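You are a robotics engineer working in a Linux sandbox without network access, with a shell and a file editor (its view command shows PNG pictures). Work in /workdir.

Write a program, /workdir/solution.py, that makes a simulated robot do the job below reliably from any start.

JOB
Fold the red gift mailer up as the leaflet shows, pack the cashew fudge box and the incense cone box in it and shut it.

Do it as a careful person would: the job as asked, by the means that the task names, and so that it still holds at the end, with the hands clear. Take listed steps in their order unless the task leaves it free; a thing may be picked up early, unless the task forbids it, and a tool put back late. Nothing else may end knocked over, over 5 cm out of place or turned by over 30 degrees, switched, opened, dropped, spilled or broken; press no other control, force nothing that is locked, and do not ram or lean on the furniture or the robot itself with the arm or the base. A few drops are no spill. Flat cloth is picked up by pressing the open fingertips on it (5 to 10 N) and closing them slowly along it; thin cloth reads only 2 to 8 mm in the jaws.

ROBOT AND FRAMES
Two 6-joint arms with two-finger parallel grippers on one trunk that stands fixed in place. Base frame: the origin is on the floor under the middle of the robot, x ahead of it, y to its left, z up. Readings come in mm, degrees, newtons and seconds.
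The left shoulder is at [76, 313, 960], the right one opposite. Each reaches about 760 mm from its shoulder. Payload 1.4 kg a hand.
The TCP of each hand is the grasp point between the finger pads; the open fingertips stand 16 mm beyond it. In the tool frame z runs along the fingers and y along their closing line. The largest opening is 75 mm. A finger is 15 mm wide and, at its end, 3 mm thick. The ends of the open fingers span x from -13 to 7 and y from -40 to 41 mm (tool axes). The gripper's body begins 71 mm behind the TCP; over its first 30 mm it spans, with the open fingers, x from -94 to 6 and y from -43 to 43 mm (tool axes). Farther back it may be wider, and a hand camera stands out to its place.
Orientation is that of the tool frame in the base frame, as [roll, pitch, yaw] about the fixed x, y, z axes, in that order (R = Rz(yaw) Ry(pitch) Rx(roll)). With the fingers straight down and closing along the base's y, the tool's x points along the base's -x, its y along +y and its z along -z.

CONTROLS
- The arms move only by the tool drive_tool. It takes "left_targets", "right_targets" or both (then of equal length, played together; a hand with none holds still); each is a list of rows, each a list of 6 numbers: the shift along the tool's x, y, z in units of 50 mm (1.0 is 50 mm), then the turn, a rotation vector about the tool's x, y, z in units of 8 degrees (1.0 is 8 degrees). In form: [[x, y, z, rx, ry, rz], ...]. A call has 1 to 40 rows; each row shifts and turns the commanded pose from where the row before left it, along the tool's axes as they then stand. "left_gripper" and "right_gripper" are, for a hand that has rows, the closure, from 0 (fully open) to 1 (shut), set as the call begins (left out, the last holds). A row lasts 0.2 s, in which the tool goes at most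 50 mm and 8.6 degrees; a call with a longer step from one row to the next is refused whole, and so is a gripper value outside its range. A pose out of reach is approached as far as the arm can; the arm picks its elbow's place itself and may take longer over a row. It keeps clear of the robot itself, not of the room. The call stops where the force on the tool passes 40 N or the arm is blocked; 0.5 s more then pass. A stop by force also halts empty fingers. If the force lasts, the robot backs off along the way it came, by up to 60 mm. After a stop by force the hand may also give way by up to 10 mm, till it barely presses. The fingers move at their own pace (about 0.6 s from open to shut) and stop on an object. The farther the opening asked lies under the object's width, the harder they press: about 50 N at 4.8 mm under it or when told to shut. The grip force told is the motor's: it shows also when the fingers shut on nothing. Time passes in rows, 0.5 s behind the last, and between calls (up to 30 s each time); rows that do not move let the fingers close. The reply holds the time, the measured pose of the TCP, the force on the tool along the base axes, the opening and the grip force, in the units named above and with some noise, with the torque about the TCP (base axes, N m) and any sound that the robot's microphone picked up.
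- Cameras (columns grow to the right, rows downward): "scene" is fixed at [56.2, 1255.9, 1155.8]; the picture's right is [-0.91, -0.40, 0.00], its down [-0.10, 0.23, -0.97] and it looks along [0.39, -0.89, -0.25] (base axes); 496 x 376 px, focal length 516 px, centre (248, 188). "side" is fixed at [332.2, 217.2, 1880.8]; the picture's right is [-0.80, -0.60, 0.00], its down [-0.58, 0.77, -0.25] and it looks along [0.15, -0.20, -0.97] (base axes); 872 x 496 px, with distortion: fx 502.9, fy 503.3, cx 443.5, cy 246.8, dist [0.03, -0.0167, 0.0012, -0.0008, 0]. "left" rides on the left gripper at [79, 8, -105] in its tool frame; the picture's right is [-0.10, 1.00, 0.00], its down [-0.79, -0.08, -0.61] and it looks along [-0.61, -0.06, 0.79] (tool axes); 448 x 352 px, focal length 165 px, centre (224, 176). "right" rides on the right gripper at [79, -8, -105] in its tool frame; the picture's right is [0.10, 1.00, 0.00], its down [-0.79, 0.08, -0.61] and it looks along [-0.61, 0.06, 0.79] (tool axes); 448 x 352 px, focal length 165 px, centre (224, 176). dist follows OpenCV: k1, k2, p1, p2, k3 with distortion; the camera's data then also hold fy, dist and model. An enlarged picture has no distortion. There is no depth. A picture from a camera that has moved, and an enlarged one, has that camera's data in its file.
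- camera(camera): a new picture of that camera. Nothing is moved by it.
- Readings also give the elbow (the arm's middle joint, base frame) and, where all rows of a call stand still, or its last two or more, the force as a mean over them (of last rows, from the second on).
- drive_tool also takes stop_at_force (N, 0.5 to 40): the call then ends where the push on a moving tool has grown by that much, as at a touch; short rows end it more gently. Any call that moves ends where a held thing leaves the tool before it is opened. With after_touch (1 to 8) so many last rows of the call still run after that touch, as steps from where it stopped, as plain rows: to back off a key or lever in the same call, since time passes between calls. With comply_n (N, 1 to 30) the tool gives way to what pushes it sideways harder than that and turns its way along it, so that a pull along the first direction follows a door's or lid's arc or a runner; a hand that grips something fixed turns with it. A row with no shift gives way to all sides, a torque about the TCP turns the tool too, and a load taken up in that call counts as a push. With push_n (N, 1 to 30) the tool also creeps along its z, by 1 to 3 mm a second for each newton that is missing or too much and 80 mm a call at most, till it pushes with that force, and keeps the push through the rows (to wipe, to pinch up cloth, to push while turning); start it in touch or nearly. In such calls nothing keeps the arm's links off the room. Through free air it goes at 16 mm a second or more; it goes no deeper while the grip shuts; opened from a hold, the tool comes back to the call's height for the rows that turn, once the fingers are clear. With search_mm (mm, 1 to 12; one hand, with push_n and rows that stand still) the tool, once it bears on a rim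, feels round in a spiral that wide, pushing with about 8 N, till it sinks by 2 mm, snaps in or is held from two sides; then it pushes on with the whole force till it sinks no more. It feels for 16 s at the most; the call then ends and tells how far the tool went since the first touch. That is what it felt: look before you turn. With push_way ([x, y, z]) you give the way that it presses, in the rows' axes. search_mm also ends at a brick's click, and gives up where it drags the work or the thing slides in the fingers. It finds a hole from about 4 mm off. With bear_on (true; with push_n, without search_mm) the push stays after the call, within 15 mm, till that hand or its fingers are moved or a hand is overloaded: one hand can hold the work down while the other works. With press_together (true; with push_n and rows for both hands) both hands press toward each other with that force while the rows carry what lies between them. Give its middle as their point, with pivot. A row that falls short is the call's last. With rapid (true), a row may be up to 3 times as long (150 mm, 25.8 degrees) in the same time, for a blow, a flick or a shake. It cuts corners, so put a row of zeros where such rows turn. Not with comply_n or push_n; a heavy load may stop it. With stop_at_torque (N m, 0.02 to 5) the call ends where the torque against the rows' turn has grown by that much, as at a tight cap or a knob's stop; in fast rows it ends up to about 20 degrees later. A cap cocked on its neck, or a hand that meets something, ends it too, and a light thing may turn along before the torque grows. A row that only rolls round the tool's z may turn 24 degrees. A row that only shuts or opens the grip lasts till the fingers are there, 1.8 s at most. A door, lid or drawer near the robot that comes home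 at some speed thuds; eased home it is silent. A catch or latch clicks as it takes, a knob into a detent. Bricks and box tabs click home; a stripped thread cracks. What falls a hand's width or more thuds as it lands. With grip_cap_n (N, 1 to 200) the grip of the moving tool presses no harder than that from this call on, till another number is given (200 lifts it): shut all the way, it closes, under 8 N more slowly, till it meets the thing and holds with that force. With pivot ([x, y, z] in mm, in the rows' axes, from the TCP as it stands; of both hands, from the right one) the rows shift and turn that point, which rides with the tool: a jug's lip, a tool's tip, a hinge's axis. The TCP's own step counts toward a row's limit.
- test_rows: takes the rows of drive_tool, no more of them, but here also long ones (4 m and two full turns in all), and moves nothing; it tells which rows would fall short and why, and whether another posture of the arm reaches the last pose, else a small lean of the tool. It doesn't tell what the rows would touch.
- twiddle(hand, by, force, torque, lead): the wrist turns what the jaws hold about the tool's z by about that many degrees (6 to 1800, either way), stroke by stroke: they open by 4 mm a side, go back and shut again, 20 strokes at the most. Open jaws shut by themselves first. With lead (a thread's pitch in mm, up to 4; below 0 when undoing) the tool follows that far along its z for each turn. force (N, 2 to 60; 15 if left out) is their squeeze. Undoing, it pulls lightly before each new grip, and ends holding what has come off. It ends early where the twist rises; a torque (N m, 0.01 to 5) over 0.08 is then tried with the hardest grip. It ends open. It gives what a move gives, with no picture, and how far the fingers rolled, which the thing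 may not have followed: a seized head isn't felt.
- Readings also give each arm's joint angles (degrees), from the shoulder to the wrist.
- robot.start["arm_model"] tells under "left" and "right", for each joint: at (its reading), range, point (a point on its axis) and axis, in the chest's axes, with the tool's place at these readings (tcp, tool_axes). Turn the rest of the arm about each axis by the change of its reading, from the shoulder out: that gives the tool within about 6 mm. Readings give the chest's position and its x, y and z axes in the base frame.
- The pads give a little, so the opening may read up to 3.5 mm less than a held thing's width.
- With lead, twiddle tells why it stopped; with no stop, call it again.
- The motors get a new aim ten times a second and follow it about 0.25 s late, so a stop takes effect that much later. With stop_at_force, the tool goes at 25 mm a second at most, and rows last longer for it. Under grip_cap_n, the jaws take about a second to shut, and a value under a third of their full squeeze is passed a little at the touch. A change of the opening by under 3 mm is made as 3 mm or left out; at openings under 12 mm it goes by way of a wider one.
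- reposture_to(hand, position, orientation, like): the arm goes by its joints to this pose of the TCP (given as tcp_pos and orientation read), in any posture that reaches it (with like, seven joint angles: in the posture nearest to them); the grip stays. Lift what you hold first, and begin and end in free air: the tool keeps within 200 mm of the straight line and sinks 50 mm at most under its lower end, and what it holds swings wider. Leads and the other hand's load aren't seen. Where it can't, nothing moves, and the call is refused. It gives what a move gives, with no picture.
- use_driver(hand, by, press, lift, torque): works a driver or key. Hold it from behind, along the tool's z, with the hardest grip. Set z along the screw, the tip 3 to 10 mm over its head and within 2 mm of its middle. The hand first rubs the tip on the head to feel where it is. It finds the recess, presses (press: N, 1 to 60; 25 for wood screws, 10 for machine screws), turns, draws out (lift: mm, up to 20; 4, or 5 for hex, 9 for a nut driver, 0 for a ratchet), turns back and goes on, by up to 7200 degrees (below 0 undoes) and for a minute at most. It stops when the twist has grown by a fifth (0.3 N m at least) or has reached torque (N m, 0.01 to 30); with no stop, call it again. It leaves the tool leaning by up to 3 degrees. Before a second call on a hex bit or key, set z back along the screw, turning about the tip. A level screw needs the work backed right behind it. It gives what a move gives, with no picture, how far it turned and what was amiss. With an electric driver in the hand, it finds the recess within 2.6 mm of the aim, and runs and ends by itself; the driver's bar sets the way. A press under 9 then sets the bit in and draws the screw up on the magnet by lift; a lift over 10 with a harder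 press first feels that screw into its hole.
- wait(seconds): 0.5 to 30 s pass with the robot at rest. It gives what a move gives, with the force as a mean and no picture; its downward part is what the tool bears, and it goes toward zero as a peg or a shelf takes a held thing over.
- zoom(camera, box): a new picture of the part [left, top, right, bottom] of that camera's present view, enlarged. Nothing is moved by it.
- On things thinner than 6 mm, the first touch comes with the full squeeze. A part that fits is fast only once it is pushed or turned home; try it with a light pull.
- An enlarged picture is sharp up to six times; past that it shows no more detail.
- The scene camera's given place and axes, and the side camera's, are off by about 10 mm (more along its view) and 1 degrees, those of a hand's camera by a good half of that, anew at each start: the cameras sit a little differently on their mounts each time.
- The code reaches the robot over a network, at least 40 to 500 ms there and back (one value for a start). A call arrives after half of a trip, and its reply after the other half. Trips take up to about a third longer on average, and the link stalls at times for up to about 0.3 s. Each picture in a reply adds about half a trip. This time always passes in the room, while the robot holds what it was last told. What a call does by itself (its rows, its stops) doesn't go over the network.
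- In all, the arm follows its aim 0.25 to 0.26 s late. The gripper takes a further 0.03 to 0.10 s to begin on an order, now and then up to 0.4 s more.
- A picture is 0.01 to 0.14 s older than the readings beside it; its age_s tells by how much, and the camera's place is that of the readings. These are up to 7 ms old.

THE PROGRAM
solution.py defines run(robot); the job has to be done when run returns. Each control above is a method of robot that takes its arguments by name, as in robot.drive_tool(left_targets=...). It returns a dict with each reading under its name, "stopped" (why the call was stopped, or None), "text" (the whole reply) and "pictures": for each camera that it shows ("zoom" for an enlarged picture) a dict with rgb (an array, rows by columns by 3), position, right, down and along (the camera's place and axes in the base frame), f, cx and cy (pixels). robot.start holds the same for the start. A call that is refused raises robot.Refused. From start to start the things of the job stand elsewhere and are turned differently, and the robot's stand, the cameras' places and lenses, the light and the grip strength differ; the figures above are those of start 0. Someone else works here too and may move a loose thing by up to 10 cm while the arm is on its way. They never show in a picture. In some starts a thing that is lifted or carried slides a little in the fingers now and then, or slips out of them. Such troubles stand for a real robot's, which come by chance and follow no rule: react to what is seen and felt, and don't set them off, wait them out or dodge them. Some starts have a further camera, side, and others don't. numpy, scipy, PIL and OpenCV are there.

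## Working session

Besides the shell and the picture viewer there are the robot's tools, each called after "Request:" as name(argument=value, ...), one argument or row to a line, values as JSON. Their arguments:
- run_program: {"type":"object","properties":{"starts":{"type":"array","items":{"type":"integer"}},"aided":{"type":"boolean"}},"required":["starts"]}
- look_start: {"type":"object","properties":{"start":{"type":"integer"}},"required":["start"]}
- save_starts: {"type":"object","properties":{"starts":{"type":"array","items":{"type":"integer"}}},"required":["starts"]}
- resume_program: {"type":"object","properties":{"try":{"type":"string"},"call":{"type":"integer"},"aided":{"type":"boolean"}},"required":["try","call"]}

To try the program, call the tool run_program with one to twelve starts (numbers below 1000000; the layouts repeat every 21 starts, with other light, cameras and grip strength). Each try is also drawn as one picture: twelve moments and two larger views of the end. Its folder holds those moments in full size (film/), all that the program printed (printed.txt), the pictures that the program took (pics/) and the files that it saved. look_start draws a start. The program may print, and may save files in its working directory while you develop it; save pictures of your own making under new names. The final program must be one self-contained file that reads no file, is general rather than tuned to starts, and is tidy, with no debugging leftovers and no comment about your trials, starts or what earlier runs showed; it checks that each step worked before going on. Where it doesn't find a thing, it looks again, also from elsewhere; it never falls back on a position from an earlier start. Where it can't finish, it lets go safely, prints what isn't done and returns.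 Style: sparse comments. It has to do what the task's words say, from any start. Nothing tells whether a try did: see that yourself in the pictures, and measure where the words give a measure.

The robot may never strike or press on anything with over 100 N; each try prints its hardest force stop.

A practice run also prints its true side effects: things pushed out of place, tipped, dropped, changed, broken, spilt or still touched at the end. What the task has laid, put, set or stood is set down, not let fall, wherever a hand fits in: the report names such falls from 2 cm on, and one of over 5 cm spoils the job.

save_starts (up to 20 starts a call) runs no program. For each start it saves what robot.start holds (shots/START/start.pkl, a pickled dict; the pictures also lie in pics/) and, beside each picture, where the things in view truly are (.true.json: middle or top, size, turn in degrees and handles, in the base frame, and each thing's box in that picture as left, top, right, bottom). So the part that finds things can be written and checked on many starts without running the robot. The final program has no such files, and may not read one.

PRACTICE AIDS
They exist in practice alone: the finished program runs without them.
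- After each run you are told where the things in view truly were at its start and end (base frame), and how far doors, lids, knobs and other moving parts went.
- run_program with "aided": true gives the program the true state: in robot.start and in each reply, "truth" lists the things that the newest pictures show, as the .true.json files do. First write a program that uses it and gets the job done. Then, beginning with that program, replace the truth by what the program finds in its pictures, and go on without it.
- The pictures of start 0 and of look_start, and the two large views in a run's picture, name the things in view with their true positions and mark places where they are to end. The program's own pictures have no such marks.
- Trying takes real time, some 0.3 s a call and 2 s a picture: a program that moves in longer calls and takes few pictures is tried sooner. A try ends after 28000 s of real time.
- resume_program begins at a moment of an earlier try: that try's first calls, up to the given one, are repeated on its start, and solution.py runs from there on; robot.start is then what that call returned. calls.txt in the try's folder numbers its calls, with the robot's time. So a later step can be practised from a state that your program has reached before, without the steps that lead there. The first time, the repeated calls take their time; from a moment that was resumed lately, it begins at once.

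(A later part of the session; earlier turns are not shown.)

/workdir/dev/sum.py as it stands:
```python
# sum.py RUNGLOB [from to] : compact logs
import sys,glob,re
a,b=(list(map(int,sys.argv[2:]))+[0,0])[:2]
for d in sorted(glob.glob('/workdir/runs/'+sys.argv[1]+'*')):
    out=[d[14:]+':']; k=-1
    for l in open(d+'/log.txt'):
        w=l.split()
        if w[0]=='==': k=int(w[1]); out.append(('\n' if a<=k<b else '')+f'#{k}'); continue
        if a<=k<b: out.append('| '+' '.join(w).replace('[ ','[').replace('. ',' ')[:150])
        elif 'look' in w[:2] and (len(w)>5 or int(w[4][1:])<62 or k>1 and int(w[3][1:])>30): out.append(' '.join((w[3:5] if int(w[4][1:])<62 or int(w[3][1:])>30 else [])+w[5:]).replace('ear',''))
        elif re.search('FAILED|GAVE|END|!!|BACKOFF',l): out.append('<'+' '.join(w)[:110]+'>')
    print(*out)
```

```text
truly, parts that move: red gift mailer right outer wall turns from 90 (shut) to 0 (open) degrees: 0 at the start, 0 to 90.4 on the way, 89.6 at the end; red gift mailer right wall top turns from 90 (shut) to 0 (open) degrees: 0 at the start, 0 to 98.4 on the way, 80.8 at the end; red gift mailer back wall turns from 90 (shut) to 0 (open) degrees: -0 at the start, -0 to 157.4 on the way, 91.2 at the end; red gift mailer right back ear turns from 90 (shut) to 0 (open) degrees: 0 at the start, -66.6 to 149.5 on the way, 89.6 at the end; red gift mailer front wall turns from 90 (shut) to 0 (open) degrees: 0 at the start, 0 to 151.6 on the way, 89.2 at the end; red gift mailer right front ear turns from 90 (shut) to 0 (open) degrees: -0 at the start, -37.3 to 166.4 on the way, 89.5 at the end; red gift mailer right inner wall turns from 90 (shut) to 0 (open) degrees: 0 at the start, 0 to 110.3 on the way, 98.5 at the end; red gift mailer right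 lid wing turns from 90 (shut) to 0 (open) degrees: 0 at the start, 0 to 172 on the way, 95.2 at the end
lay the blank ready: the blank does not come to its place

start 115: the program ran to its end; ended at 1109 s after 589 calls; force stops 0; side effects: none; picture: runs/082_start115/film.png
truly, at the start (base frame, mm): red gift mailer middle [501.0, 197.0, 741.0], turned -133.0 degrees; cashew fudge box middle [454.0, -196.0, 753.0], turned 78.0 degrees; red gift mailer inside top [504.0, 194.0, 743.0], turned -133.0 degrees; incense cone box middle [362.0, -180.0, 752.0], turned 83.0 degrees; red gift mailer right front ear middle [347.0, 167.0, 741.0], turned to -0.0 degrees (shut 90.0, open 0.0); red gift mailer front wall middle [434.0, 260.0, 741.0], turned to 0.0 degrees (shut 90.0, open 0.0); red gift mailer right outer wall middle [409.0, 98.0, 741.0], turned to 0.0 degrees (shut 90.0, open 0.0); red gift mailer right wall top middle [385.0, 73.0, 741.0], turned to 0.0 degrees (shut 90.0, open 0.0); red gift mailer right inner wall middle [361.0, 48.0, 741.0], turned to 0.0 degrees (shut 90.0, open 0.0); red gift mailer left front ear middle [522.0, 352.0, 741.0], turned to -0.0 degrees (shut 90.0, open 0.0); red gift mailer right back ear middle [481.0, 41.0, 741.0], turned to 0.0 degrees (shut 90.0, open 0.0); gold gift tray middle [410.0, -188.0, 746.0], turned 80.0 degrees; red gift mailer back wall middle [569.0, 133.0, 741.0], turned to -0.0 degrees (shut 90.0, open 0.0); red gift mailer left outer wall middle [594.0, 295.0, 741.0], turned to 0.0 degrees (shut 90.0, open 0.0); red gift mailer left wall top middle [618.0, 320.0, 741.0], turned to 0.0 degrees (shut 90.0, open 0.0); red gift mailer left back ear middle [656.0, 226.0, 741.0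], turned to 0.0 degrees (shut 90.0, open 0.0)
truly, at the end (base frame, mm): red gift mailer middle [441.0, 199.0, 741.0], turned -10.0 degrees; cashew fudge box middle [456.0, 229.0, 752.0], turned 169.0 degrees; incense cone box middle [443.0, 170.0, 751.0], turned 170.0 degrees; red gift mailer left wall top middle [343.0, 217.0, 805.0], turned to 80.5 degrees (shut 90.0, open 0.0); red gift mailer left back ear middle [349.0, 250.0, 771.0], turned to 89.6 degrees (shut 90.0, open 0.0); red gift mailer left lid wing middle [352.0, 216.0, 779.0], turned to 91.6 degrees (shut 90.0, open 0.0); red gift mailer left outer wall middle [340.0, 218.0, 773.0], turned to 89.6 degrees (shut 90.0, open 0.0); red gift mailer left inner wall middle [347.0, 216.0, 775.0], turned to 98.7 degrees (shut 90.0, open 0.0); red gift mailer left front ear middle [337.0, 183.0, 772.0], turned to 89.5 degrees (shut 90.0, open 0.0); red gift mailer lid middle [442.0, 200.0, 802.0], turned to 91.0 degrees (shut 90.0, open 0.0); red gift mailer back wall middle [452.0, 259.0, 773.0], turned to 91.2 degrees (shut 90.0, open 0.0); gold gift tray middle [410.0, -188.0, 746.0], turned 80.0 degrees; red gift mailer tuck flap middle [431.0, 141.0, 772.0], turned to 88.6 degrees (shut 90.0, open 0.0); red gift mailer front wall middle [431.0, 138.0, 773.0], turned to 89.2 degrees (shut 90.0, open 0.0); red gift mailer right wall top middle [540.0, 182.0, 805.0], turned to 80.1 degrees (shut 90.0, open 0.0); red gift mailer right lid wing middle [532.0, 183.0, 779.0], turned to 89.1 degrees (shut 90.0, open 0.0)
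truly, parts that move: red gift mailer right front ear turns from 90 (shut) to 0 (open) degrees: -0 at the start, -36.4 to 163.2 on the way, 89.6 at the end; red gift mailer front wall turns from 90 (shut) to 0 (open) degrees: 0 at the start, 0 to 150.8 on the way, 89.2 at the end; red gift mailer right outer wall turns from 90 (shut) to 0 (open) degrees: 0 at the start, 0 to 90.4 on the way, 89.6 at the end; red gift mailer right wall top turns from 90 (shut) to 0 (open) degrees: 0 at the start, -0.2 to 98 on the way, 80.1 at the end; red gift mailer right inner wall turns from 90 (shut) to 0 (open) degrees: 0 at the start, 0 to 110.6 on the way, 99.2 at the end; red gift mailer left front ear turns from 90 (shut) to 0 (open) degrees: -0 at the start, -36.4 to 168.7 on the way, 89.5 at the end; red gift mailer right back ear turns from 90 (shut) to 0 (open) degrees: 0 at the start, -61 to 152.3 on the way, 89.6 at the end; red gift mailer back wall turns from 90 (shut) to 0 (open) degrees: -0 at the start, -0 to 155.4 on the way, 91.2 at the end

start 116: the program ran to its end; ended at 532 s after 207 calls; force stops 1, the hardest at 42 N; side effects: none; picture: runs/082_start116/film.png
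truly, at the start (base frame, mm): red gift mailer middle [390.0, 39.0, 741.0], turned -13.0 degrees; cashew fudge box middle [333.0, -386.0, 753.0], turned -77.0 degrees; red gift mailer inside top [391.0, 43.0, 743.0], turned -13.0 degrees; incense cone box middle [423.0, -362.0, 752.0], turned -72.0 degrees; red gift mailer left lid wing middle [321.0, 246.0, 741.0], turned to 0.0 degrees (shut 90.0, open 0.0); red gift mailer tuck flap middle [453.0, 304.0, 741.0], turned to -0.0 degrees (shut 90.0, open 0.0); red gift mailer lid middle [433.0, 219.0, 741.0], turned to 0.0 degrees (shut 90.0, open 0.0); red gift mailer left back ear middle [287.0, 158.0, 741.0], turned to 0.0 degrees (shut 90.0, open 0.0); gold gift tray middle [377.0, -374.0, 746.0], turned -75.0 degrees; red gift mailer back wall middle [412.0, 130.0, 741.0], turned to -0.0 degrees (shut 90.0, open 0.0); red gift mailer right lid wing middle [545.0, 193.0, 741.0], turned to 0.0 degrees (shut 90.0, open 0.0); red gift mailer left wall top middle [225.0, 78.0, 741.0], turned to -0.0 degrees (shut 90.0, open 0.0); red gift mailer left outer wall middle [259.0, 70.0, 741.0], turned to -0.0 degrees (shut 90.0, open 0.0); red gift mailer left inner wall middle [192.0, 86.0, 741.0], turned to -0.0 degrees (shut 90.0, open 0.0); red gift mailer right back ear middle [535.0, 99.0, 741.0], turned to 0.0 degrees (shut 90.0, open 0.0)
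truly, at the end (base frame, mm): red gift mailer middle [399.0, 455.0, 741.0], turned -4.0 degrees; cashew fudge box middle [333.0, -386.0, 753.0], turned -77.0 degrees; red gift mailer inside top [399.0, 459.0, 743.0], turned -4.0 degrees; incense cone box middle [423.0, -362.0, 752.0], turned -72.0 degrees; red gift mailer tuck flap middle [404.0, 528.0, 950.0], turned to -23.6 degrees (shut 90.0, open 0.0); red gift mailer left lid wing middle [288.0, 525.0, 865.0], turned to 0.1 degrees (shut 90.0, open 0.0); red gift mailer left front ear middle [265.0, 376.0, 756.0], turned to -0.0 degrees (shut 90.0, open 0.0); red gift mailer lid middle [403.0, 517.0, 864.0], turned to 0.8 degrees (shut 90.0, open 0.0); red gift mailer front wall middle [392.0, 366.0, 757.0], turned to 29.2 degrees (shut 90.0, open 0.0); gold gift tray middle [377.0, -374.0, 746.0], turned -75.0 degrees; red gift mailer left outer wall middle [264.0, 464.0, 742.0], turned to 0.1 degrees (shut 90.0, open 0.0); red gift mailer left wall top middle [229.0, 467.0, 742.0], turned to -0.1 degrees (shut 90.0, open 0.0); red gift mailer left inner wall middle [195.0, 469.0, 742.0], turned to -0.1 degrees (shut 90.0, open 0.0); red gift mailer left back ear middle [284.0, 543.0, 771.0], turned to -40.1 degrees (shut 90.0, open 0.0); red gift mailer back wall middle [403.0, 516.0, 773.0], turned to 89.3 degrees (shut 90.0, open 0.0); red gift mailer right lid wing middle [518.0, 508.0, 865.0], turned to 0.1 degrees (shut 90.0, open 0.0)
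truly, parts that move: red gift mailer left lid wing turns from 90 (shut) to 0 (open) degrees: 0 at the start, 0 to 0.1 on the way, 0.1 at the end; red gift mailer tuck flap turns from 90 (shut) to 0 (open) degrees: -0 at the start, -23.6 to 3.8 on the way, -23.6 at the end; red gift mailer lid turns from 90 (shut) to 0 (open) degrees: 0 at the start, -4 to 12.1 on the way, 0.8 at the end; red gift mailer left back ear turns from 90 (shut) to 0 (open) degrees: 0 at the start, -77.1 to 0.1 on the way, -40.1 at the end; red gift mailer back wall turns from 90 (shut) to 0 (open) degrees: -0 at the start, -0 to 162.8 on the way, 89.3 at the end; red gift mailer right lid wing turns from 90 (shut) to 0 (open) degrees: 0 at the start, 0 to 0.1 on the way, 0.1 at the end; red gift mailer left wall top turns from 90 (shut) to 0 (open) degrees: -0 at the start, -0.1 to -0 on the way, -0.1 at the end; red gift mailer left outer wall turns from 90 (shut) to 0 (open) degrees: -0 at the start, -0 to 1.9 on the way, 0.1 at the end
stand the front wall up: an arm stopped in row 4 (left hand): the force on the tool passed its limit at 42 N (the readings are from after the stop); the commanded pose is now the measured one
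stand the front wall up: a place is beyond the right arm's reach
stand the front wall up: a place is beyond the right arm's reach

start 117: the program ran to its end; ended at 726 s after 362 calls; force stops 3, the hardest at 45 N; side effects: none; picture: runs/082_start117/film.png
truly, at the start (base frame, mm): red gift mailer middle [490.0, 243.0, 741.0], turned -59.0 degrees; cashew fudge box middle [441.0, -264.0, 753.0], turned 52.0 degrees; red gift mailer inside top [494.0, 245.0, 743.0], turned -59.0 degrees; incense cone box middle [365.0, -209.0, 752.0], turned 57.0 degrees; red gift mailer front wall middle [410.0, 196.0, 741.0], turned to 0.0 degrees (shut 90.0, open 0.0); red gift mailer left front ear middle [346.0, 306.0, 741.0], turned to -0.0 degrees (shut 90.0, open 0.0); red gift mailer right front ear middle [476.0, 86.0, 741.0], turned to -0.0 degrees (shut 90.0, open 0.0); red gift mailer left outer wall middle [422.0, 359.0, 741.0], turned to 0.0 degrees (shut 90.0, open 0.0); red gift mailer right outer wall middle [559.0, 126.0, 741.0], turned to 0.0 degrees (shut 90.0, open 0.0); red gift mailer left wall top middle [404.0, 389.0, 741.0], turned to 0.0 degrees (shut 90.0, open 0.0); gold gift tray middle [404.0, -237.0, 746.0], turned 54.0 degrees; red gift mailer right wall top middle [576.0, 96.0, 741.0], turned to 0.0 degrees (shut 90.0, open 0.0); red gift mailer back wall middle [570.0, 290.0, 741.0], turned to -0.0 degrees (shut 90.0, open 0.0); red gift mailer left inner wall middle [386.0, 419.0, 741.0], turned to 0.0 degrees (shut 90.0, open 0.0); red gift mailer right inner wall middle [594.0, 67.0, 741.0], turned to 0.0 degrees (shut 90.0, open 0.0); red gift mailer left back ear middle [504.0, 399.0, 741.0], turned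 to 0.0 degrees (shut 90.0, open 0.0)
truly, at the end (base frame, mm): red gift mailer middle [387.0, 265.0, 741.0], turned -93.0 degrees; cashew fudge box middle [441.0, -264.0, 753.0], turned 52.0 degrees; red gift mailer inside top [391.0, 265.0, 743.0], turned -93.0 degrees; incense cone box middle [365.0, -209.0, 752.0], turned 57.0 degrees; red gift mailer tuck flap middle [460.0, 261.0, 952.0], turned to -0.8 degrees (shut 90.0, open 0.0); red gift mailer lid middle [455.0, 262.0, 864.0], turned to 0.5 degrees (shut 90.0, open 0.0); red gift mailer left lid wing middle [461.0, 377.0, 865.0], turned to 0.1 degrees (shut 90.0, open 0.0); red gift mailer front wall middle [324.0, 268.0, 773.0], turned to 88.0 degrees (shut 90.0, open 0.0); red gift mailer left front ear middle [356.0, 367.0, 773.0], turned to 88.9 degrees (shut 90.0, open 0.0); red gift mailer right lid wing middle [450.0, 146.0, 865.0], turned to 0.0 degrees (shut 90.0, open 0.0); red gift mailer right front ear middle [347.0, 166.0, 773.0], turned to 89.0 degrees (shut 90.0, open 0.0); red gift mailer left back ear middle [427.0, 366.0, 773.0], turned to 84.5 degrees (shut 90.0, open 0.0); red gift mailer back wall middle [450.0, 262.0, 773.0], turned to 86.4 degrees (shut 90.0, open 0.0); gold gift tray middle [404.0, -237.0, 746.0], turned 54.0 degrees; red gift mailer right back ear middle [418.0, 163.0, 773.0], turned to 89.0 degrees (shut 90.0, open 0.0); red gift mailer left outer wall middle [393.0, 400.0, 742.0], turned to 0.4 degrees (shut 90.0, open 0.0)
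truly, parts that move: red gift mailer front wall turns from 90 (shut) to 0 (open) degrees: 0 at the start, 0 to 152.5 on the way, 88 at the end; red gift mailer left front ear turns from 90 (shut) to 0 (open) degrees: -0 at the start, -43.4 to 165.2 on the way, 88.9 at the end; red gift mailer right front ear turns from 90 (shut) to 0 (open) degrees: -0 at the start, -43.4 to 166 on the way, 89 at the end; red gift mailer left outer wall turns from 90 (shut) to 0 (open) degrees: 0 at the start, 0 to 4.8 on the way, 0.4 at the end; red gift mailer right outer wall turns from 90 (shut) to 0 (open) degrees: 0 at the start, -1.8 to 0.8 on the way, -1.8 at the end; red gift mailer left wall top turns from 90 (shut) to 0 (open) degrees: 0 at the start, 0 to 1.7 on the way, 1.2 at the end; red gift mailer right wall top turns from 90 (shut) to 0 (open) degrees: 0 at the start, -0.2 to 0 on the way, -0.1 at the end; red gift mailer back wall turns from 90 (shut) to 0 (open) degrees: -0 at the start, -0 to 163 on the way, 86.4 at the end
fold the right wall up: an arm stopped in row 11 (right hand): the force on the tool passed its limit at 45 N (the readings are from after the stop); the commanded pose is now the measured one
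fold the right wall up: an arm stopped in row 11 (right hand): the force on the tool passed its limit at 43 N (the readings are from after the stop); the commanded pose is now the measured one
fold the right wall up: an arm stopped in row 11 (right hand): the force on the tool passed its limit at 42 N (the readings are from after the stop); the commanded pose is now the measured one

start 118: the program ran to its end; ended at 1304 s after 634 calls; force stops 0; side effects: none; picture: runs/082_start118/film.png
truly, at the start (base frame, mm): red gift mailer middle [362.0, 336.0, 741.0], turned -56.0 degrees; cashew fudge box middle [458.0, -154.0, 753.0], turned 61.0 degrees; red gift mailer inside top [366.0, 338.0, 743.0], turned -56.0 degrees; incense cone box middle [376.0, -112.0, 752.0], turned 66.0 degrees; red gift mailer front wall middle [285.0, 285.0, 741.0], turned to 0.0 degrees (shut 90.0, open 0.0); red gift mailer right front ear middle [357.0, 179.0, 741.0], turned to -0.0 degrees (shut 90.0, open 0.0); red gift mailer right outer wall middle [438.0, 224.0, 741.0], turned to 0.0 degrees (shut 90.0, open 0.0); red gift mailer left front ear middle [215.0, 391.0, 741.0], turned to -0.0 degrees (shut 90.0, open 0.0); red gift mailer back wall middle [440.0, 388.0, 741.0], turned to -0.0 degrees (shut 90.0, open 0.0); red gift mailer left outer wall middle [287.0, 448.0, 741.0], turned to 0.0 degrees (shut 90.0, open 0.0); red gift mailer right wall top middle [457.0, 195.0, 741.0], turned to 0.0 degrees (shut 90.0, open 0.0); red gift mailer right back ear middle [510.0, 281.0, 741.0], turned to 0.0 degrees (shut 90.0, open 0.0); red gift mailer left wall top middle [268.0, 477.0, 741.0], turned to 0.0 degrees (shut 90.0, open 0.0); red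 gift mailer left back ear middle [368.0, 493.0, 741.0], turned to 0.0 degrees (shut 90.0, open 0.0); red gift mailer right inner wall middle [476.0, 167.0, 741.0], turned to 0.0 degrees (shut 90.0, open 0.0); red gift mailer left inner wall middle [249.0, 506.0, 741.0], turned to 0.0 degrees (shut 90.0, open 0.0)
truly, at the end (base frame, mm): red gift mailer middle [438.0, 199.0, 741.0], turned -10.0 degrees; cashew fudge box middle [442.0, 231.0, 752.0], turned 171.0 degrees; incense cone box middle [445.0, 172.0, 751.0], turned 172.0 degrees; red gift mailer left wall top middle [339.0, 216.0, 805.0], turned to 80.8 degrees (shut 90.0, open 0.0); red gift mailer left back ear middle [345.0, 249.0, 771.0], turned to 89.6 degrees (shut 90.0, open 0.0); red gift mailer left lid wing middle [348.0, 215.0, 779.0], turned to 92.1 degrees (shut 90.0, open 0.0); red gift mailer left outer wall middle [336.0, 217.0, 773.0], turned to 89.6 degrees (shut 90.0, open 0.0); red gift mailer left inner wall middle [343.0, 216.0, 775.0], turned to 98.5 degrees (shut 90.0, open 0.0); red gift mailer left front ear middle [333.0, 182.0, 772.0], turned to 89.5 degrees (shut 90.0, open 0.0); red gift mailer lid middle [438.0, 199.0, 802.0], turned to 91.0 degrees (shut 90.0, open 0.0); red gift mailer back wall middle [448.0, 259.0, 773.0], turned to 91.2 degrees (shut 90.0, open 0.0); red gift mailer tuck flap middle [428.0, 141.0, 772.0], turned to 88.6 degrees (shut 90.0, open 0.0); red gift mailer front wall middle [427.0, 138.0, 773.0], turned to 89.2 degrees (shut 90.0, open 0.0); gold gift tray middle [418.0, -131.0, 746.0], turned 62.0 degrees; red gift mailer right wall top middle [536.0, 182.0, 805.0], turned to 80.8 degrees (shut 90.0, open 0.0); red gift mailer right lid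 wing middle [527.0, 183.0, 779.0], turned to 93.1 degrees (shut 90.0, open 0.0)
truly, parts that move: red gift mailer front wall turns from 90 (shut) to 0 (open) degrees: 0 at the start, 0 to 151.5 on the way, 89.2 at the end; red gift mailer right front ear turns from 90 (shut) to 0 (open) degrees: -0 at the start, -43.1 to 161.5 on the way, 89.5 at the end; red gift mailer right outer wall turns from 90 (shut) to 0 (open) degrees: 0 at the start, 0 to 90.4 on the way, 89.6 at the end; red gift mailer left front ear turns from 90 (shut) to 0 (open) degrees: -0 at the start, -43.1 to 164 on the way, 89.5 at the end; red gift mailer back wall turns from 90 (shut) to 0 (open) degrees: -0 at the start, -0 to 162.2 on the way, 91.2 at the end; red gift mailer left outer wall turns from 90 (shut) to 0 (open) degrees: 0 at the start, 0 to 90.4 on the way, 89.6 at the end; red gift mailer right wall top turns from 90 (shut) to 0 (open) degrees: 0 at the start, 0 to 99.2 on the way, 80.8 at the end; red gift mailer right back ear turns from 90 (shut) to 0 (open) degrees: 0 at the start, -73.1 to 165.7 on the way, 89.6 at the end

start 119: the program ran to its end; ended at 1046 s after 462 calls; force stops 0; side effects: gift fudge broken; gift box front is still touched; gift fudge is still touched; picture: runs/082_start119/film.png
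truly, at the start (base frame, mm): red gift mailer middle [395.0, 202.0, 741.0], turned 0.0 degrees; cashew fudge box middle [389.0, -85.0, 753.0], turned 72.0 degrees; red gift mailer inside top [395.0, 206.0, 743.0], turned 0.0 degrees; incense cone box middle [300.0, -59.0, 752.0], turned 77.0 degrees; red gift mailer left outer wall middle [260.0, 203.0, 741.0], turned to -0.0 degrees (shut 90.0, open 0.0); red gift mailer left back ear middle [268.0, 294.0, 741.0], turned to 0.0 degrees (shut 90.0, open 0.0); red gift mailer back wall middle [395.0, 295.0, 741.0], turned to -0.0 degrees (shut 90.0, open 0.0); red gift mailer left wall top middle [225.0, 203.0, 741.0], turned to -0.0 degrees (shut 90.0, open 0.0); red gift mailer left front ear middle [267.0, 111.0, 741.0], turned to -0.0 degrees (shut 90.0, open 0.0); red gift mailer front wall middle [395.0, 109.0, 741.0], turned to 0.0 degrees (shut 90.0, open 0.0); red gift mailer left inner wall middle [191.0, 203.0, 741.0], turned to -0.0 degrees (shut 90.0, open 0.0); red gift mailer left lid wing middle [280.0, 388.0, 741.0], turned to 0.0 degrees (shut 90.0, open 0.0); red gift mailer lid middle [396.0, 387.0, 741.0], turned to 0.0 degrees (shut 90.0, open 0.0); red gift mailer right outer wall middle [530.0, 202.0, 741.0], turned to 0.0 degrees (shut 90.0, open 0.0); red gift mailer right back ear middle [523.0, 293.0, 741.0], turned to 0.0 degrees (shut 90.0, open 0.0); red gift mailer right front ear middle [522.0, 110.0, 741.0], turned to -0.0 degrees (shut 90.0, open 0.0)
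truly, at the end (base frame, mm): red gift mailer middle [257.0, -325.0, 1003.0], turned 170.0 degrees; cashew fudge box middle [250.0, -365.0, 1023.0], turned -10.0 degrees; red gift mailer inside top [257.0, -329.0, 1005.0], turned 170.0 degrees; incense cone box middle [251.0, -296.0, 1012.0], turned -8.0 degrees; red gift mailer front wall middle [273.0, -258.0, 1025.0], turned to 83.4 degrees (shut 90.0, open 0.0); red gift mailer right inner wall middle [171.0, -306.0, 1055.0], turned to 98.4 degrees (shut 90.0, open 0.0); red gift mailer back wall middle [254.0, -386.0, 1042.0], turned to 83.7 degrees (shut 90.0, open 0.0); red gift mailer right front ear middle [173.0, -268.0, 1051.0], turned to 89.9 degrees (shut 90.0, open 0.0); red gift mailer right outer wall middle [164.0, -305.0, 1055.0], turned to 89.6 degrees (shut 90.0, open 0.0); red gift mailer right wall top middle [174.0, -302.0, 1086.0], turned to 80.8 degrees (shut 90.0, open 0.0); red gift mailer right back ear middle [162.0, -342.0, 1061.0], turned to 89.9 degrees (shut 90.0, open 0.0); red gift mailer left inner wall middle [357.0, -338.0, 1016.0], turned to 97.7 degrees (shut 90.0, open 0.0); red gift mailer left front ear middle [366.0, -302.0, 1010.0], turned to 89.9 degrees (shut 90.0, open 0.0); red gift mailer left outer wall middle [364.0, -340.0, 1013.0], turned to 89.6 degrees (shut 90.0, open 0.0); red gift mailer left wall top middle [368.0, -336.0, 1044.0], turned to 81.6 degrees (shut 90.0, open 0.0); red gift mailer left back ear middle [355.0, -376.0, 1020.0], turned to 89.9 degrees (shut 90.0, open 0.0)
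truly, parts that move: red gift mailer left outer wall turns from 90 (shut) to 0 (open) degrees: -0 at the start, -0 to 90.4 on the way, 89.6 at the end; red gift mailer left back ear turns from 90 (shut) to 0 (open) degrees: 0 at the start, -75.5 to 154.6 on the way, 89.9 at the end; red gift mailer back wall turns from 90 (shut) to 0 (open) degrees: -0 at the start, -0 to 162.7 on the way, 83.7 at the end; red gift mailer left wall top turns from 90 (shut) to 0 (open) degrees: -0 at the start, -0 to 99.4 on the way, 81.6 at the end; red gift mailer left front ear turns from 90 (shut) to 0 (open) degrees: -0 at the start, -36.8 to 168.6 on the way, 89.9 at the end; red gift mailer front wall turns from 90 (shut) to 0 (open) degrees: 0 at the start, 0 to 150.6 on the way, 83.4 at the end; red gift mailer left inner wall turns from 90 (shut) to 0 (open) degrees: -0 at the start, -0 to 107.5 on the way, 97.7 at the end; red gift mailer left lid wing turns from 90 (shut) to 0 (open) degrees: 0 at the start, 0 to 0.1 on the way, 0.1 at the end
pack the incense cone box: the box is not in the jaws
pack the incense cone box: the mailer does not look as expected
pack the incense cone box: the mailer does not look as expected

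start 121: the program ran to its end; ended at 1349 s after 698 calls; force stops 0; side effects: none; picture: runs/082_start121/film.png
truly, at the start (base frame, mm): red gift mailer middle [459.0, 224.0, 741.0], turned -81.0 degrees; cashew fudge box middle [342.0, -142.0, 753.0], turned -123.0 degrees; red gift mailer inside top [463.0, 225.0, 743.0], turned -81.0 degrees; incense cone box middle [421.0, -190.0, 752.0], turned -118.0 degrees; red gift mailer front wall middle [368.0, 210.0, 741.0], turned to 0.0 degrees (shut 90.0, open 0.0); red gift mailer left front ear middle [349.0, 336.0, 741.0], turned to -0.0 degrees (shut 90.0, open 0.0); red gift mailer right front ear middle [388.0, 84.0, 741.0], turned to -0.0 degrees (shut 90.0, open 0.0); red gift mailer left outer wall middle [439.0, 358.0, 741.0], turned to 0.0 degrees (shut 90.0, open 0.0); red gift mailer right outer wall middle [480.0, 91.0, 741.0], turned to 0.0 degrees (shut 90.0, open 0.0); red gift mailer left wall top middle [433.0, 392.0, 741.0], turned to 0.0 degrees (shut 90.0, open 0.0); red gift mailer back wall middle [551.0, 239.0, 741.0], turned to -0.0 degrees (shut 90.0, open 0.0); red gift mailer right wall top middle [486.0, 57.0, 741.0], turned to 0.0 degrees (shut 90.0, open 0.0); red gift mailer left inner wall middle [428.0, 426.0, 741.0], turned to 0.0 degrees (shut 90.0, open 0.0); red gift mailer left back ear middle [530.0, 364.0, 741.0], turned to 0.0 degrees (shut 90.0, open 0.0); red gift mailer right inner wall middle [491.0, 23.0, 741.0], turned to 0.0 degrees (shut 90.0, open 0.0); red gift mailer right back ear middle [570.0, 113.0, 741.0], turned to 0.0 degrees (shut 90.0, open 0.0)
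truly, at the end (base frame, mm): red gift mailer middle [441.0, 201.0, 741.0], turned -11.0 degrees; cashew fudge box middle [463.0, 230.0, 752.0], turned -11.0 degrees; incense cone box middle [449.0, 172.0, 751.0], turned -10.0 degrees; red gift mailer left wall top middle [343.0, 220.0, 805.0], turned to 81.2 degrees (shut 90.0, open 0.0); red gift mailer left back ear middle [349.0, 253.0, 771.0], turned to 89.6 degrees (shut 90.0, open 0.0); red gift mailer left lid wing middle [351.0, 219.0, 779.0], turned to 90.5 degrees (shut 90.0, open 0.0); red gift mailer left outer wall middle [339.0, 221.0, 773.0], turned to 89.6 degrees (shut 90.0, open 0.0); red gift mailer left inner wall middle [346.0, 219.0, 775.0], turned to 98.1 degrees (shut 90.0, open 0.0); red gift mailer left front ear middle [336.0, 186.0, 772.0], turned to 89.5 degrees (shut 90.0, open 0.0); red gift mailer lid middle [441.0, 201.0, 802.0], turned to 91.0 degrees (shut 90.0, open 0.0); red gift mailer back wall middle [453.0, 260.0, 773.0], turned to 91.2 degrees (shut 90.0, open 0.0); gold gift tray middle [382.0, -165.0, 746.0], turned -121.0 degrees; red gift mailer tuck flap middle [430.0, 143.0, 772.0], turned to 88.6 degrees (shut 90.0, open 0.0); red gift mailer front wall middle [429.0, 140.0, 773.0], turned to 89.2 degrees (shut 90.0, open 0.0); red gift mailer right wall top middle [539.0, 181.0, 805.0], turned to 80.4 degrees (shut 90.0, open 0.0); red gift mailer right lid wing middle [530.0, 183.0, 779.0], turned to 92.3 degrees (shut 90.0, open 0.0)
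truly, parts that move: red gift mailer front wall turns from 90 (shut) to 0 (open) degrees: 0 at the start, 0 to 152.2 on the way, 89.2 at the end; red gift mailer left front ear turns from 90 (shut) to 0 (open) degrees: -0 at the start, -46.5 to 168.3 on the way, 89.5 at the end; red gift mailer right front ear turns from 90 (shut) to 0 (open) degrees: -0 at the start, -46.5 to 164.3 on the way, 89.6 at the end; red gift mailer left outer wall turns from 90 (shut) to 0 (open) degrees: 0 at the start, 0 to 90.4 on the way, 89.6 at the end; red gift mailer right outer wall turns from 90 (shut) to 0 (open) degrees: 0 at the start, 0 to 90.4 on the way, 89.6 at the end; red gift mailer left wall top turns from 90 (shut) to 0 (open) degrees: 0 at the start, 0 to 99.5 on the way, 81.2 at the end; red gift mailer back wall turns from 90 (shut) to 0 (open) degrees: -0 at the start, -0 to 158.5 on the way, 91.2 at the end; red gift mailer right wall top turns from 90 (shut) to 0 (open) degrees: 0 at the start, 0 to 98.1 on the way, 80.4 at the end

start 124: the program ran to its end; ended at 970 s after 534 calls; force stops 0; side effects: none; picture: runs/082_start124/film.png
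truly, at the start (base frame, mm): red gift mailer middle [457.0, 232.0, 741.0], turned -95.0 degrees; cashew fudge box middle [426.0, -187.0, 753.0], turned 12.0 degrees; red gift mailer inside top [461.0, 232.0, 743.0], turned -95.0 degrees; incense cone box middle [404.0, -97.0, 752.0], turned 17.0 degrees; red gift mailer right front ear middle [356.0, 113.0, 741.0], turned to -0.0 degrees (shut 90.0, open 0.0); red gift mailer front wall middle [365.0, 240.0, 741.0], turned to 0.0 degrees (shut 90.0, open 0.0); red gift mailer right outer wall middle [446.0, 98.0, 741.0], turned to 0.0 degrees (shut 90.0, open 0.0); red gift mailer right wall top middle [443.0, 63.0, 741.0], turned to 0.0 degrees (shut 90.0, open 0.0); red gift mailer right inner wall middle [441.0, 29.0, 741.0], turned to 0.0 degrees (shut 90.0, open 0.0); red gift mailer left front ear middle [377.0, 367.0, 741.0], turned to -0.0 degrees (shut 90.0, open 0.0); red gift mailer right back ear middle [538.0, 98.0, 741.0], turned to 0.0 degrees (shut 90.0, open 0.0); red gift mailer left outer wall middle [469.0, 367.0, 741.0], turned to 0.0 degrees (shut 90.0, open 0.0); red gift mailer back wall middle [550.0, 224.0, 741.0], turned to -0.0 degrees (shut 90.0, open 0.0); gold gift tray middle [415.0, -143.0, 746.0], turned 14.0 degrees; red gift mailer left wall top middle [471.0, 401.0, 741.0], turned to 0.0 degrees (shut 90.0, open 0.0); red gift mailer left inner wall middle [474.0, 436.0, 741.0], turned to 0.0 degrees (shut 90.0, open 0.0)
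truly, at the end (base frame, mm): red gift mailer middle [271.0, 241.0, 741.0], turned -99.0 degrees; cashew fudge box middle [303.0, 224.0, 752.0], turned 81.0 degrees; red gift mailer inside top [275.0, 240.0, 743.0], turned -99.0 degrees; incense cone box middle [404.0, -96.0, 752.0], turned 17.0 degrees; red gift mailer tuck flap middle [332.0, 231.0, 952.0], turned to -1.1 degrees (shut 90.0, open 0.0); red gift mailer lid middle [332.0, 231.0, 864.0], turned to 0.2 degrees (shut 90.0, open 0.0); red gift mailer left lid wing middle [350.0, 345.0, 865.0], turned to 0.0 degrees (shut 90.0, open 0.0); red gift mailer left wall top middle [288.0, 340.0, 805.0], turned to 81.4 degrees (shut 90.0, open 0.0); red gift mailer right lid wing middle [313.0, 117.0, 865.0], turned to -0.1 degrees (shut 90.0, open 0.0); red gift mailer left inner wall middle [287.0, 336.0, 775.0], turned to 97.9 degrees (shut 90.0, open 0.0); red gift mailer left outer wall middle [288.0, 343.0, 773.0], turned to 89.6 degrees (shut 90.0, open 0.0); red gift mailer left front ear middle [254.0, 345.0, 772.0], turned to 89.5 degrees (shut 90.0, open 0.0); red gift mailer front wall middle [210.0, 251.0, 773.0], turned to 89.2 degrees (shut 90.0, open 0.0); red gift mailer left back ear middle [321.0, 334.0, 772.0], turned to 89.6 degrees (shut 90.0, open 0.0); red gift mailer right wall top middle [255.0, 142.0, 805.0], turned to 80.7 degrees (shut 90.0, open 0.0); red gift mailer back wall middle [332.0, 231.0, 773.0], turned to 90.1 degrees (shut 90.0, open 0.0)
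truly, parts that move: red gift mailer right front ear turns from 90 (shut) to 0 (open) degrees: -0 at the start, -56.2 to 163 on the way, 89.5 at the end; red gift mailer front wall turns from 90 (shut) to 0 (open) degrees: 0 at the start, 0 to 157 on the way, 89.2 at the end; red gift mailer right outer wall turns from 90 (shut) to 0 (open) degrees: 0 at the start, 0 to 90.4 on the way, 89.6 at the end; red gift mailer right wall top turns from 90 (shut) to 0 (open) degrees: 0 at the start, 0 to 98.5 on the way, 80.7 at the end; red gift mailer right inner wall turns from 90 (shut) to 0 (open) degrees: 0 at the start, 0 to 111 on the way, 98.6 at the end; red gift mailer left front ear turns from 90 (shut) to 0 (open) degrees: -0 at the start, -56.2 to 165.4 on the way, 89.5 at the end; red gift mailer right back ear turns from 90 (shut) to 0 (open) degrees: 0 at the start, -75.5 to 160.5 on the way, 89.6 at the end; red gift mailer left outer wall turns from 90 (shut) to 0 (open) degrees: 0 at the start, 0 to 90.4 on the way, 89.6 at the end
pack the cashew fudge box: the box does not lie well in the mailer
pack the cashew fudge box: an arm falls short
pack the incense cone box: an arm falls short
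pack the incense cone box: an arm falls short
pack the incense cone box: an arm falls short

start 125: the program ran to its end; ended at 949 s after 490 calls; force stops 0; side effects: none; picture: runs/082_start125/film.png
truly, at the start (base frame, mm): red gift mailer middle [474.0, 186.0, 741.0], turned -21.0 degrees; cashew fudge box middle [513.0, -137.0, 753.0], turned 164.0 degrees; red gift mailer inside top [476.0, 190.0, 743.0], turned -21.0 degrees; incense cone box middle [491.0, -228.0, 752.0], turned 169.0 degrees; red gift mailer left front ear middle [322.0, 148.0, 741.0], turned to -0.0 degrees (shut 90.0, open 0.0); red gift mailer left wall top middle [316.0, 248.0, 741.0], turned to 0.0 degrees (shut 90.0, open 0.0); red gift mailer left inner wall middle [284.0, 261.0, 741.0], turned to 0.0 degrees (shut 90.0, open 0.0); red gift mailer left outer wall middle [349.0, 236.0, 741.0], turned to 0.0 degrees (shut 90.0, open 0.0); red gift mailer front wall middle [440.0, 100.0, 741.0], turned to 0.0 degrees (shut 90.0, open 0.0); red gift mailer left back ear middle [389.0, 318.0, 741.0], turned to 0.0 degrees (shut 90.0, open 0.0); red gift mailer back wall middle [508.0, 273.0, 741.0], turned to -0.0 degrees (shut 90.0, open 0.0); red gift mailer left lid wing middle [435.0, 401.0, 741.0], turned to 0.0 degrees (shut 90.0, open 0.0); gold gift tray middle [502.0, -181.0, 746.0], turned 166.0 degrees; red gift mailer right front ear middle [559.0, 54.0, 741.0], turned to -0.0 degrees (shut 90.0, open 0.0); red gift mailer lid middle [542.0, 358.0, 741.0], turned to 0.0 degrees (shut 90.0, open 0.0); red gift mailer right outer wall middle [600.0, 137.0, 741.0], turned to 0.0 degrees (shut 90.0, open 0.0)
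truly, at the end (base frame, mm): red gift mailer middle [442.0, 233.0, 741.0], turned -64.0 degrees; cashew fudge box middle [468.0, 232.0, 752.0], turned -64.0 degrees; red gift mailer inside top [446.0, 235.0, 743.0], turned -64.0 degrees; incense cone box middle [491.0, -228.0, 752.0], turned 169.0 degrees; red gift mailer tuck flap middle [501.0, 262.0, 952.0], turned to 0.9 degrees (shut 90.0, open 0.0); red gift mailer left lid wing middle [449.0, 365.0, 865.0], turned to 0.1 degrees (shut 90.0, open 0.0); red gift mailer left wall top middle [399.0, 324.0, 805.0], turned to 81.2 degrees (shut 90.0, open 0.0); red gift mailer left front ear middle [368.0, 309.0, 771.0], turned to 89.6 degrees (shut 90.0, open 0.0); red gift mailer lid middle [500.0, 261.0, 864.0], turned to -0.5 degrees (shut 90.0, open 0.0); red gift mailer left inner wall middle [400.0, 320.0, 775.0], turned to 98.1 degrees (shut 90.0, open 0.0); red gift mailer left outer wall middle [397.0, 327.0, 773.0], turned to 89.6 degrees (shut 90.0, open 0.0); red gift mailer front wall middle [387.0, 207.0, 773.0], turned to 90.5 degrees (shut 90.0, open 0.0); red gift mailer left back ear middle [430.0, 339.0, 772.0], turned to 89.5 degrees (shut 90.0, open 0.0); red gift mailer back wall middle [498.0, 261.0, 773.0], turned to 89.1 degrees (shut 90.0, open 0.0); red gift mailer right wall top middle [486.0, 143.0, 805.0], turned to 80.6 degrees (shut 90.0, open 0.0); red gift mailer right lid wing middle [551.0, 158.0, 865.0], turned to -1.4 degrees (shut 90.0, open 0.0)
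truly, parts that move: red gift mailer left front ear turns from 90 (shut) to 0 (open) degrees: -0 at the start, -36.5 to 168.4 on the way, 89.6 at the end; red gift mailer left wall top turns from 90 (shut) to 0 (open) degrees: 0 at the start, 0 to 99.6 on the way, 81.2 at the end; red gift mailer left inner wall turns from 90 (shut) to 0 (open) degrees: 0 at the start, 0 to 107.6 on the way, 98.1 at the end; red gift mailer left outer wall turns from 90 (shut) to 0 (open) degrees: 0 at the start, 0 to 90.4 on the way, 89.6 at the end; red gift mailer front wall turns from 90 (shut) to 0 (open) degrees: 0 at the start, 0 to 151.5 on the way, 90.5 at the end; red gift mailer left back ear turns from 90 (shut) to 0 (open) degrees: 0 at the start, -70 to 157.2 on the way, 89.5 at the end; red gift mailer back wall turns from 90 (shut) to 0 (open) degrees: -0 at the start, -0 to 158 on the way, 89.1 at the end; red gift mailer left lid wing turns from 90 (shut) to 0 (open) degrees: 0 at the start, 0 to 0.1 on the way, 0.1 at the end
pack the cashew fudge box: the box does not lie well in the mailer
pack the cashew fudge box: a place is beyond the right arm's reach
pack the cashew fudge box: a place is beyond the right arm's reach

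start 106: the program ran to its end; ended at 1245 s after 727 calls; force stops 0; side effects: none; picture: runs/082_start106/film.png
truly, at the start (base frame, mm): red gift mailer middle [571.0, 233.0, 741.0], turned 50.0 degrees; cashew fudge box middle [582.0, -180.0, 753.0], turned -15.0 degrees; red gift mailer inside top [568.0, 235.0, 743.0], turned 50.0 degrees; incense cone box middle [602.0, -90.0, 752.0], turned -10.0 degrees; red gift mailer left lid wing middle [355.0, 262.0, 741.0], turned to 0.0 degrees (shut 90.0, open 0.0); red gift mailer left back ear middle [419.0, 193.0, 741.0], turned to 0.0 degrees (shut 90.0, open 0.0); red gift mailer lid middle [429.0, 350.0, 741.0], turned to 0.0 degrees (shut 90.0, open 0.0); red gift mailer tuck flap middle [361.0, 406.0, 741.0], turned to -0.0 degrees (shut 90.0, open 0.0); red gift mailer back wall middle [499.0, 292.0, 741.0], turned to -0.0 degrees (shut 90.0, open 0.0); red gift mailer left wall top middle [463.0, 102.0, 741.0], turned to 0.0 degrees (shut 90.0, open 0.0); red gift mailer left outer wall middle [485.0, 129.0, 741.0], turned to 0.0 degrees (shut 90.0, open 0.0); red gift mailer left inner wall middle [441.0, 75.0, 741.0], turned to 0.0 degrees (shut 90.0, open 0.0); red gift mailer right lid wing middle [502.0, 440.0, 741.0], turned to 0.0 degrees (shut 90.0, open 0.0); red gift mailer left front ear middle [561.0, 76.0, 741.0], turned to -0.0 degrees (shut 90.0, open 0.0); red gift mailer right back ear middle [582.0, 389.0, 741.0], turned to 0.0 degrees (shut 90.0, open 0.0); red gift mailer front wall middle [643.0, 174.0, 741.0], turned to 0.0 degrees (shut 90.0, open 0.0)
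truly, at the end (base frame, mm): red gift mailer middle [454.0, 203.0, 741.0], turned -12.0 degrees; cashew fudge box middle [467.0, 234.0, 752.0], turned 168.0 degrees; red gift mailer inside top [454.0, 207.0, 743.0], turned -12.0 degrees; incense cone box middle [467.0, 173.0, 751.0], turned 168.0 degrees; red gift mailer left wall top middle [355.0, 223.0, 805.0], turned to 81.0 degrees (shut 90.0, open 0.0); red gift mailer left back ear middle [362.0, 256.0, 771.0], turned to 89.6 degrees (shut 90.0, open 0.0); red gift mailer left lid wing middle [363.0, 222.0, 779.0], turned to 89.1 degrees (shut 90.0, open 0.0); red gift mailer left outer wall middle [352.0, 224.0, 773.0], turned to 89.6 degrees (shut 90.0, open 0.0); red gift mailer left inner wall middle [359.0, 222.0, 775.0], turned to 98.3 degrees (shut 90.0, open 0.0); red gift mailer left front ear middle [349.0, 189.0, 772.0], turned to 89.5 degrees (shut 90.0, open 0.0); red gift mailer lid middle [454.0, 203.0, 802.0], turned to 91.1 degrees (shut 90.0, open 0.0); red gift mailer back wall middle [466.0, 262.0, 773.0], turned to 91.2 degrees (shut 90.0, open 0.0); red gift mailer tuck flap middle [442.0, 145.0, 772.0], turned to 88.5 degrees (shut 90.0, open 0.0); red gift mailer front wall middle [441.0, 142.0, 773.0], turned to 89.2 degrees (shut 90.0, open 0.0); red gift mailer right wall top middle [552.0, 182.0, 805.0], turned to 80.6 degrees (shut 90.0, open 0.0); red gift mailer right lid wing middle [544.0, 184.0, 779.0], turned to 89.1 degrees (shut 90.0, open 0.0)
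truly, parts that move: red gift mailer left lid wing turns from 90 (shut) to 0 (open) degrees: 0 at the start, 0 to 164.6 on the way, 89.1 at the end; red gift mailer left back ear turns from 90 (shut) to 0 (open) degrees: 0 at the start, -59.4 to 157.9 on the way, 89.6 at the end; red gift mailer lid turns from 90 (shut) to 0 (open) degrees: 0 at the start, -6.5 to 91.1 on the way, 91.1 at the end; red gift mailer tuck flap turns from 90 (shut) to 0 (open) degrees: -0 at the start, -1.4 to 123.9 on the way, 88.5 at the end; red gift mailer back wall turns from 90 (shut) to 0 (open) degrees: -0 at the start, -0 to 154.6 on the way, 91.2 at the end; red gift mailer left wall top turns from 90 (shut) to 0 (open) degrees: 0 at the start, 0 to 99.3 on the way, 81 at the end; red gift mailer left outer wall turns from 90 (shut) to 0 (open) degrees: 0 at the start, -0.4 to 90.4 on the way, 89.6 at the end; red gift mailer left inner wall turns from 90 (shut) to 0 (open) degrees: 0 at the start, 0 to 110.7 on the way, 98.3 at the end
```

```bash
cd /workdir; for s in 111 114 115 118 121 106 113; do python3 dev/sum.py 082_start$s | sed 's/<!! [0-9]* \[.heard: click, click.\]>/CC/g; s/VIS\( [A-Za-z]*:-*[0-9]*\/-*[0-9]*\)*//g; s/ F=[0-9]* B/ B/g; s/top[LR]=[0-9]* inner[LR]=[0-9]*//g; s/; the commanded pose[^>]*>/>/g' | tr -s ' ' | cut -c1-900; done
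```

```text
082_start111: #0 #1 #2 F=17 #3 B=24 #4 B=95 BL=-38 BR=-38 #5 F=91 FL=-27 FR=-27 #6 B=80 BR=81 #7 B=82 FR=88 #8 B=82 BL=86 #9 B=82 FL=89 #10 B=82 outerR=42 #11 CC B=88 outerR=90 #12 B=88 outerL=41 #13 CC B=90 outerL=90 #14 <418 FAILED pack the cashew fudge box: the box does not lie well in the mailer> <418 BACKOFF> #15 #16 wingL=36 <519 BACKOFF> wingL=36 wingL=92 #17 wingR=30 <605 BACKOFF> wingR=30 wingR=94 #18 tuck=39 #19 <!! 691 ['stopped in row 1 (left hand): the held thing left the tool> lid=91 tuck=89 <702 BACKOFF> lid=91 tuck=89 lid=91 tuck=89 <720 BACKOFF> lid=91 tuck=89 lid=91 tuck=89 <GAVE UP 19> <737 BACKOFF> <END 19 737 4821s>
082_start114: #0 #1 <115 FAILED lay the blank ready: the blank does not come to its place> <115 BACKOFF> #2 F=17 #3 B=23 #4 B=95 BL=-37 BR=-37 #5 F=89 FL=-19 FR=-19 #6 B=79 BR=79 #7 B=81 FR=89 #8 B=85 BL=86 #9 B=85 FL=90 #10 B=83 outerR=42 #11 CC B=88 outerR=90 #12 B=88 outerL=39 #13 CC B=89 outerL=90 #14 #15 <!! 483 ["right hand out of reach, approached as far as the arm can: row 1 (row 1: the arm can't take that pose> #16 wingL=39 <532 BACKOFF> wingL=37 wingL=90 #17 wingR=30 <620 BACKOFF> wingR=30 wingR=33 <666 BACKOFF> wingR=33 wingR=95 #18 tuck=38 #19 lid=91 tuck=89 <762 BACKOFF> <END 20 762 4756s>
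082_start115: #0 #1 #2 F=18 #3 B=22 #4 B=92 BL=-31 BR=-31 #5 F=88 FL=-17 FR=-17 #6 B=78 BR=80 #7 B=80 FR=87 off9 #8 B=82 BL=84 #9 B=82 FL=88 #10 B=81 outerR=42 #11 CC B=88 outerR=90 #12 B=88 outerL=40 #13 CC B=90 outerL=90 #14 #15 #16 wingL=92 #17 wingR=29 <500 BACKOFF> wingR=29 wingR=88 #18 tuck=37 #19 <!! 577 ['stopped in row 2 (left hand): the held thing left the tool> lid=91 tuck=89 <588 BACKOFF> <END 20 589 3395s>
082_start118: #0 #1 #2 off8 F=17 #3 off9 B=24 off9 #4 off9 B=96 BL=-39 BR=-39 #5 off9 F=90 FL=-21 FR=-21 #6 B=81 BR=89 #7 B=82 FR=86 #8 off8 B=84 BL=81 #9 B=84 FL=89 #10 off9 B=84 outerR=41 #11 CC B=88 outerR=90 #12 off9 B=88 outerL=40 #13 CC B=89 outerL=90 #14 off9 #15 off9 off10 off9 #16 off10 off8 wingL=92 #17 wingR=30 <540 BACKOFF> wingR=30 wingR=93 #18 tuck=38 #19 lid=91 tuck=89 <634 BACKOFF> <END 20 634 4148s>
082_start121: #0 #1 #2 F=17 #3 B=23 #4 B=95 BL=-37 BR=-37 #5 F=90 FL=-23 FR=-23 #6 B=81 BR=87 #7 B=81 FR=88 #8 B=83 BL=84 #9 B=83 FL=88 #10 B=83 outerR=41 #11 CC B=88 outerR=90 #12 B=88 outerL=40 #13 CC B=91 outerL=90 #14 #15 #16 wingL=35 <514 BACKOFF> wingL=34 wingL=91 #17 wingR=30 <599 BACKOFF> wingR=30 wingR=92 #18 tuck=39 #19 <!! 684 ['stopped in row 3 (left hand): the held thing left the tool> lid=91 tuck=89 <696 BACKOFF> <END 20 698 4439s>
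082_start106: #0 #1 #2 F=17 #3 B=22 #4 B=92 BL=-30 BR=-30 #5 F=87 FL=-12 FR=-12 #6 tilt2 B=78 BR=88 #7 B=80 FR=89 #8 B=83 BL=83 #9 B=83 FL=88 #10 B=82 outerR=42 #11 CC B=88 outerR=90 #12 B=88 outerL=40 #13 CC B=89 outerL=90 #14 #15 #16 wingL=34 <511 BACKOFF> wingL=33 wingL=88 #17 wingR=30 <597 BACKOFF> wingR=30 wingR=89 #18 tuck=37 #19 <!! 682 ['stopped in row 1 (left hand): the held thing left the tool> lid=91 tuck=89 <693 BACKOFF> lid=91 tuck=89 lid=91 tuck=89 <711 BACKOFF> lid=91 tuck=89 lid=91 tuck=88 <GAVE UP 19> <727 BACKOFF> <END 19 727 3916s>
082_start113: #0 #1 #2 F=17 #3 B=23 #4 B=93 BL=-32 BR=-32 #5 d34 q77 F=87 FL=-11 FR=-11 #6 B=80 BR=84 #7 B=80 FR=85 #8 B=84 BL=81 #9 B=84 FL=87 #10 B=84 outerR=41 #11 CC B=88 outerR=90 #12 B=88 outerL=40 #13 CC B=87 outerL=90 #14 #15 #16 wingL=92 #17 wingR=30 <527 BACKOFF> wingR=30 wingR=35 <573 BACKOFF> wingR=33 wingR=35 <GAVE UP 17> <619 BACKOFF> <END 17 629 3768s>
```

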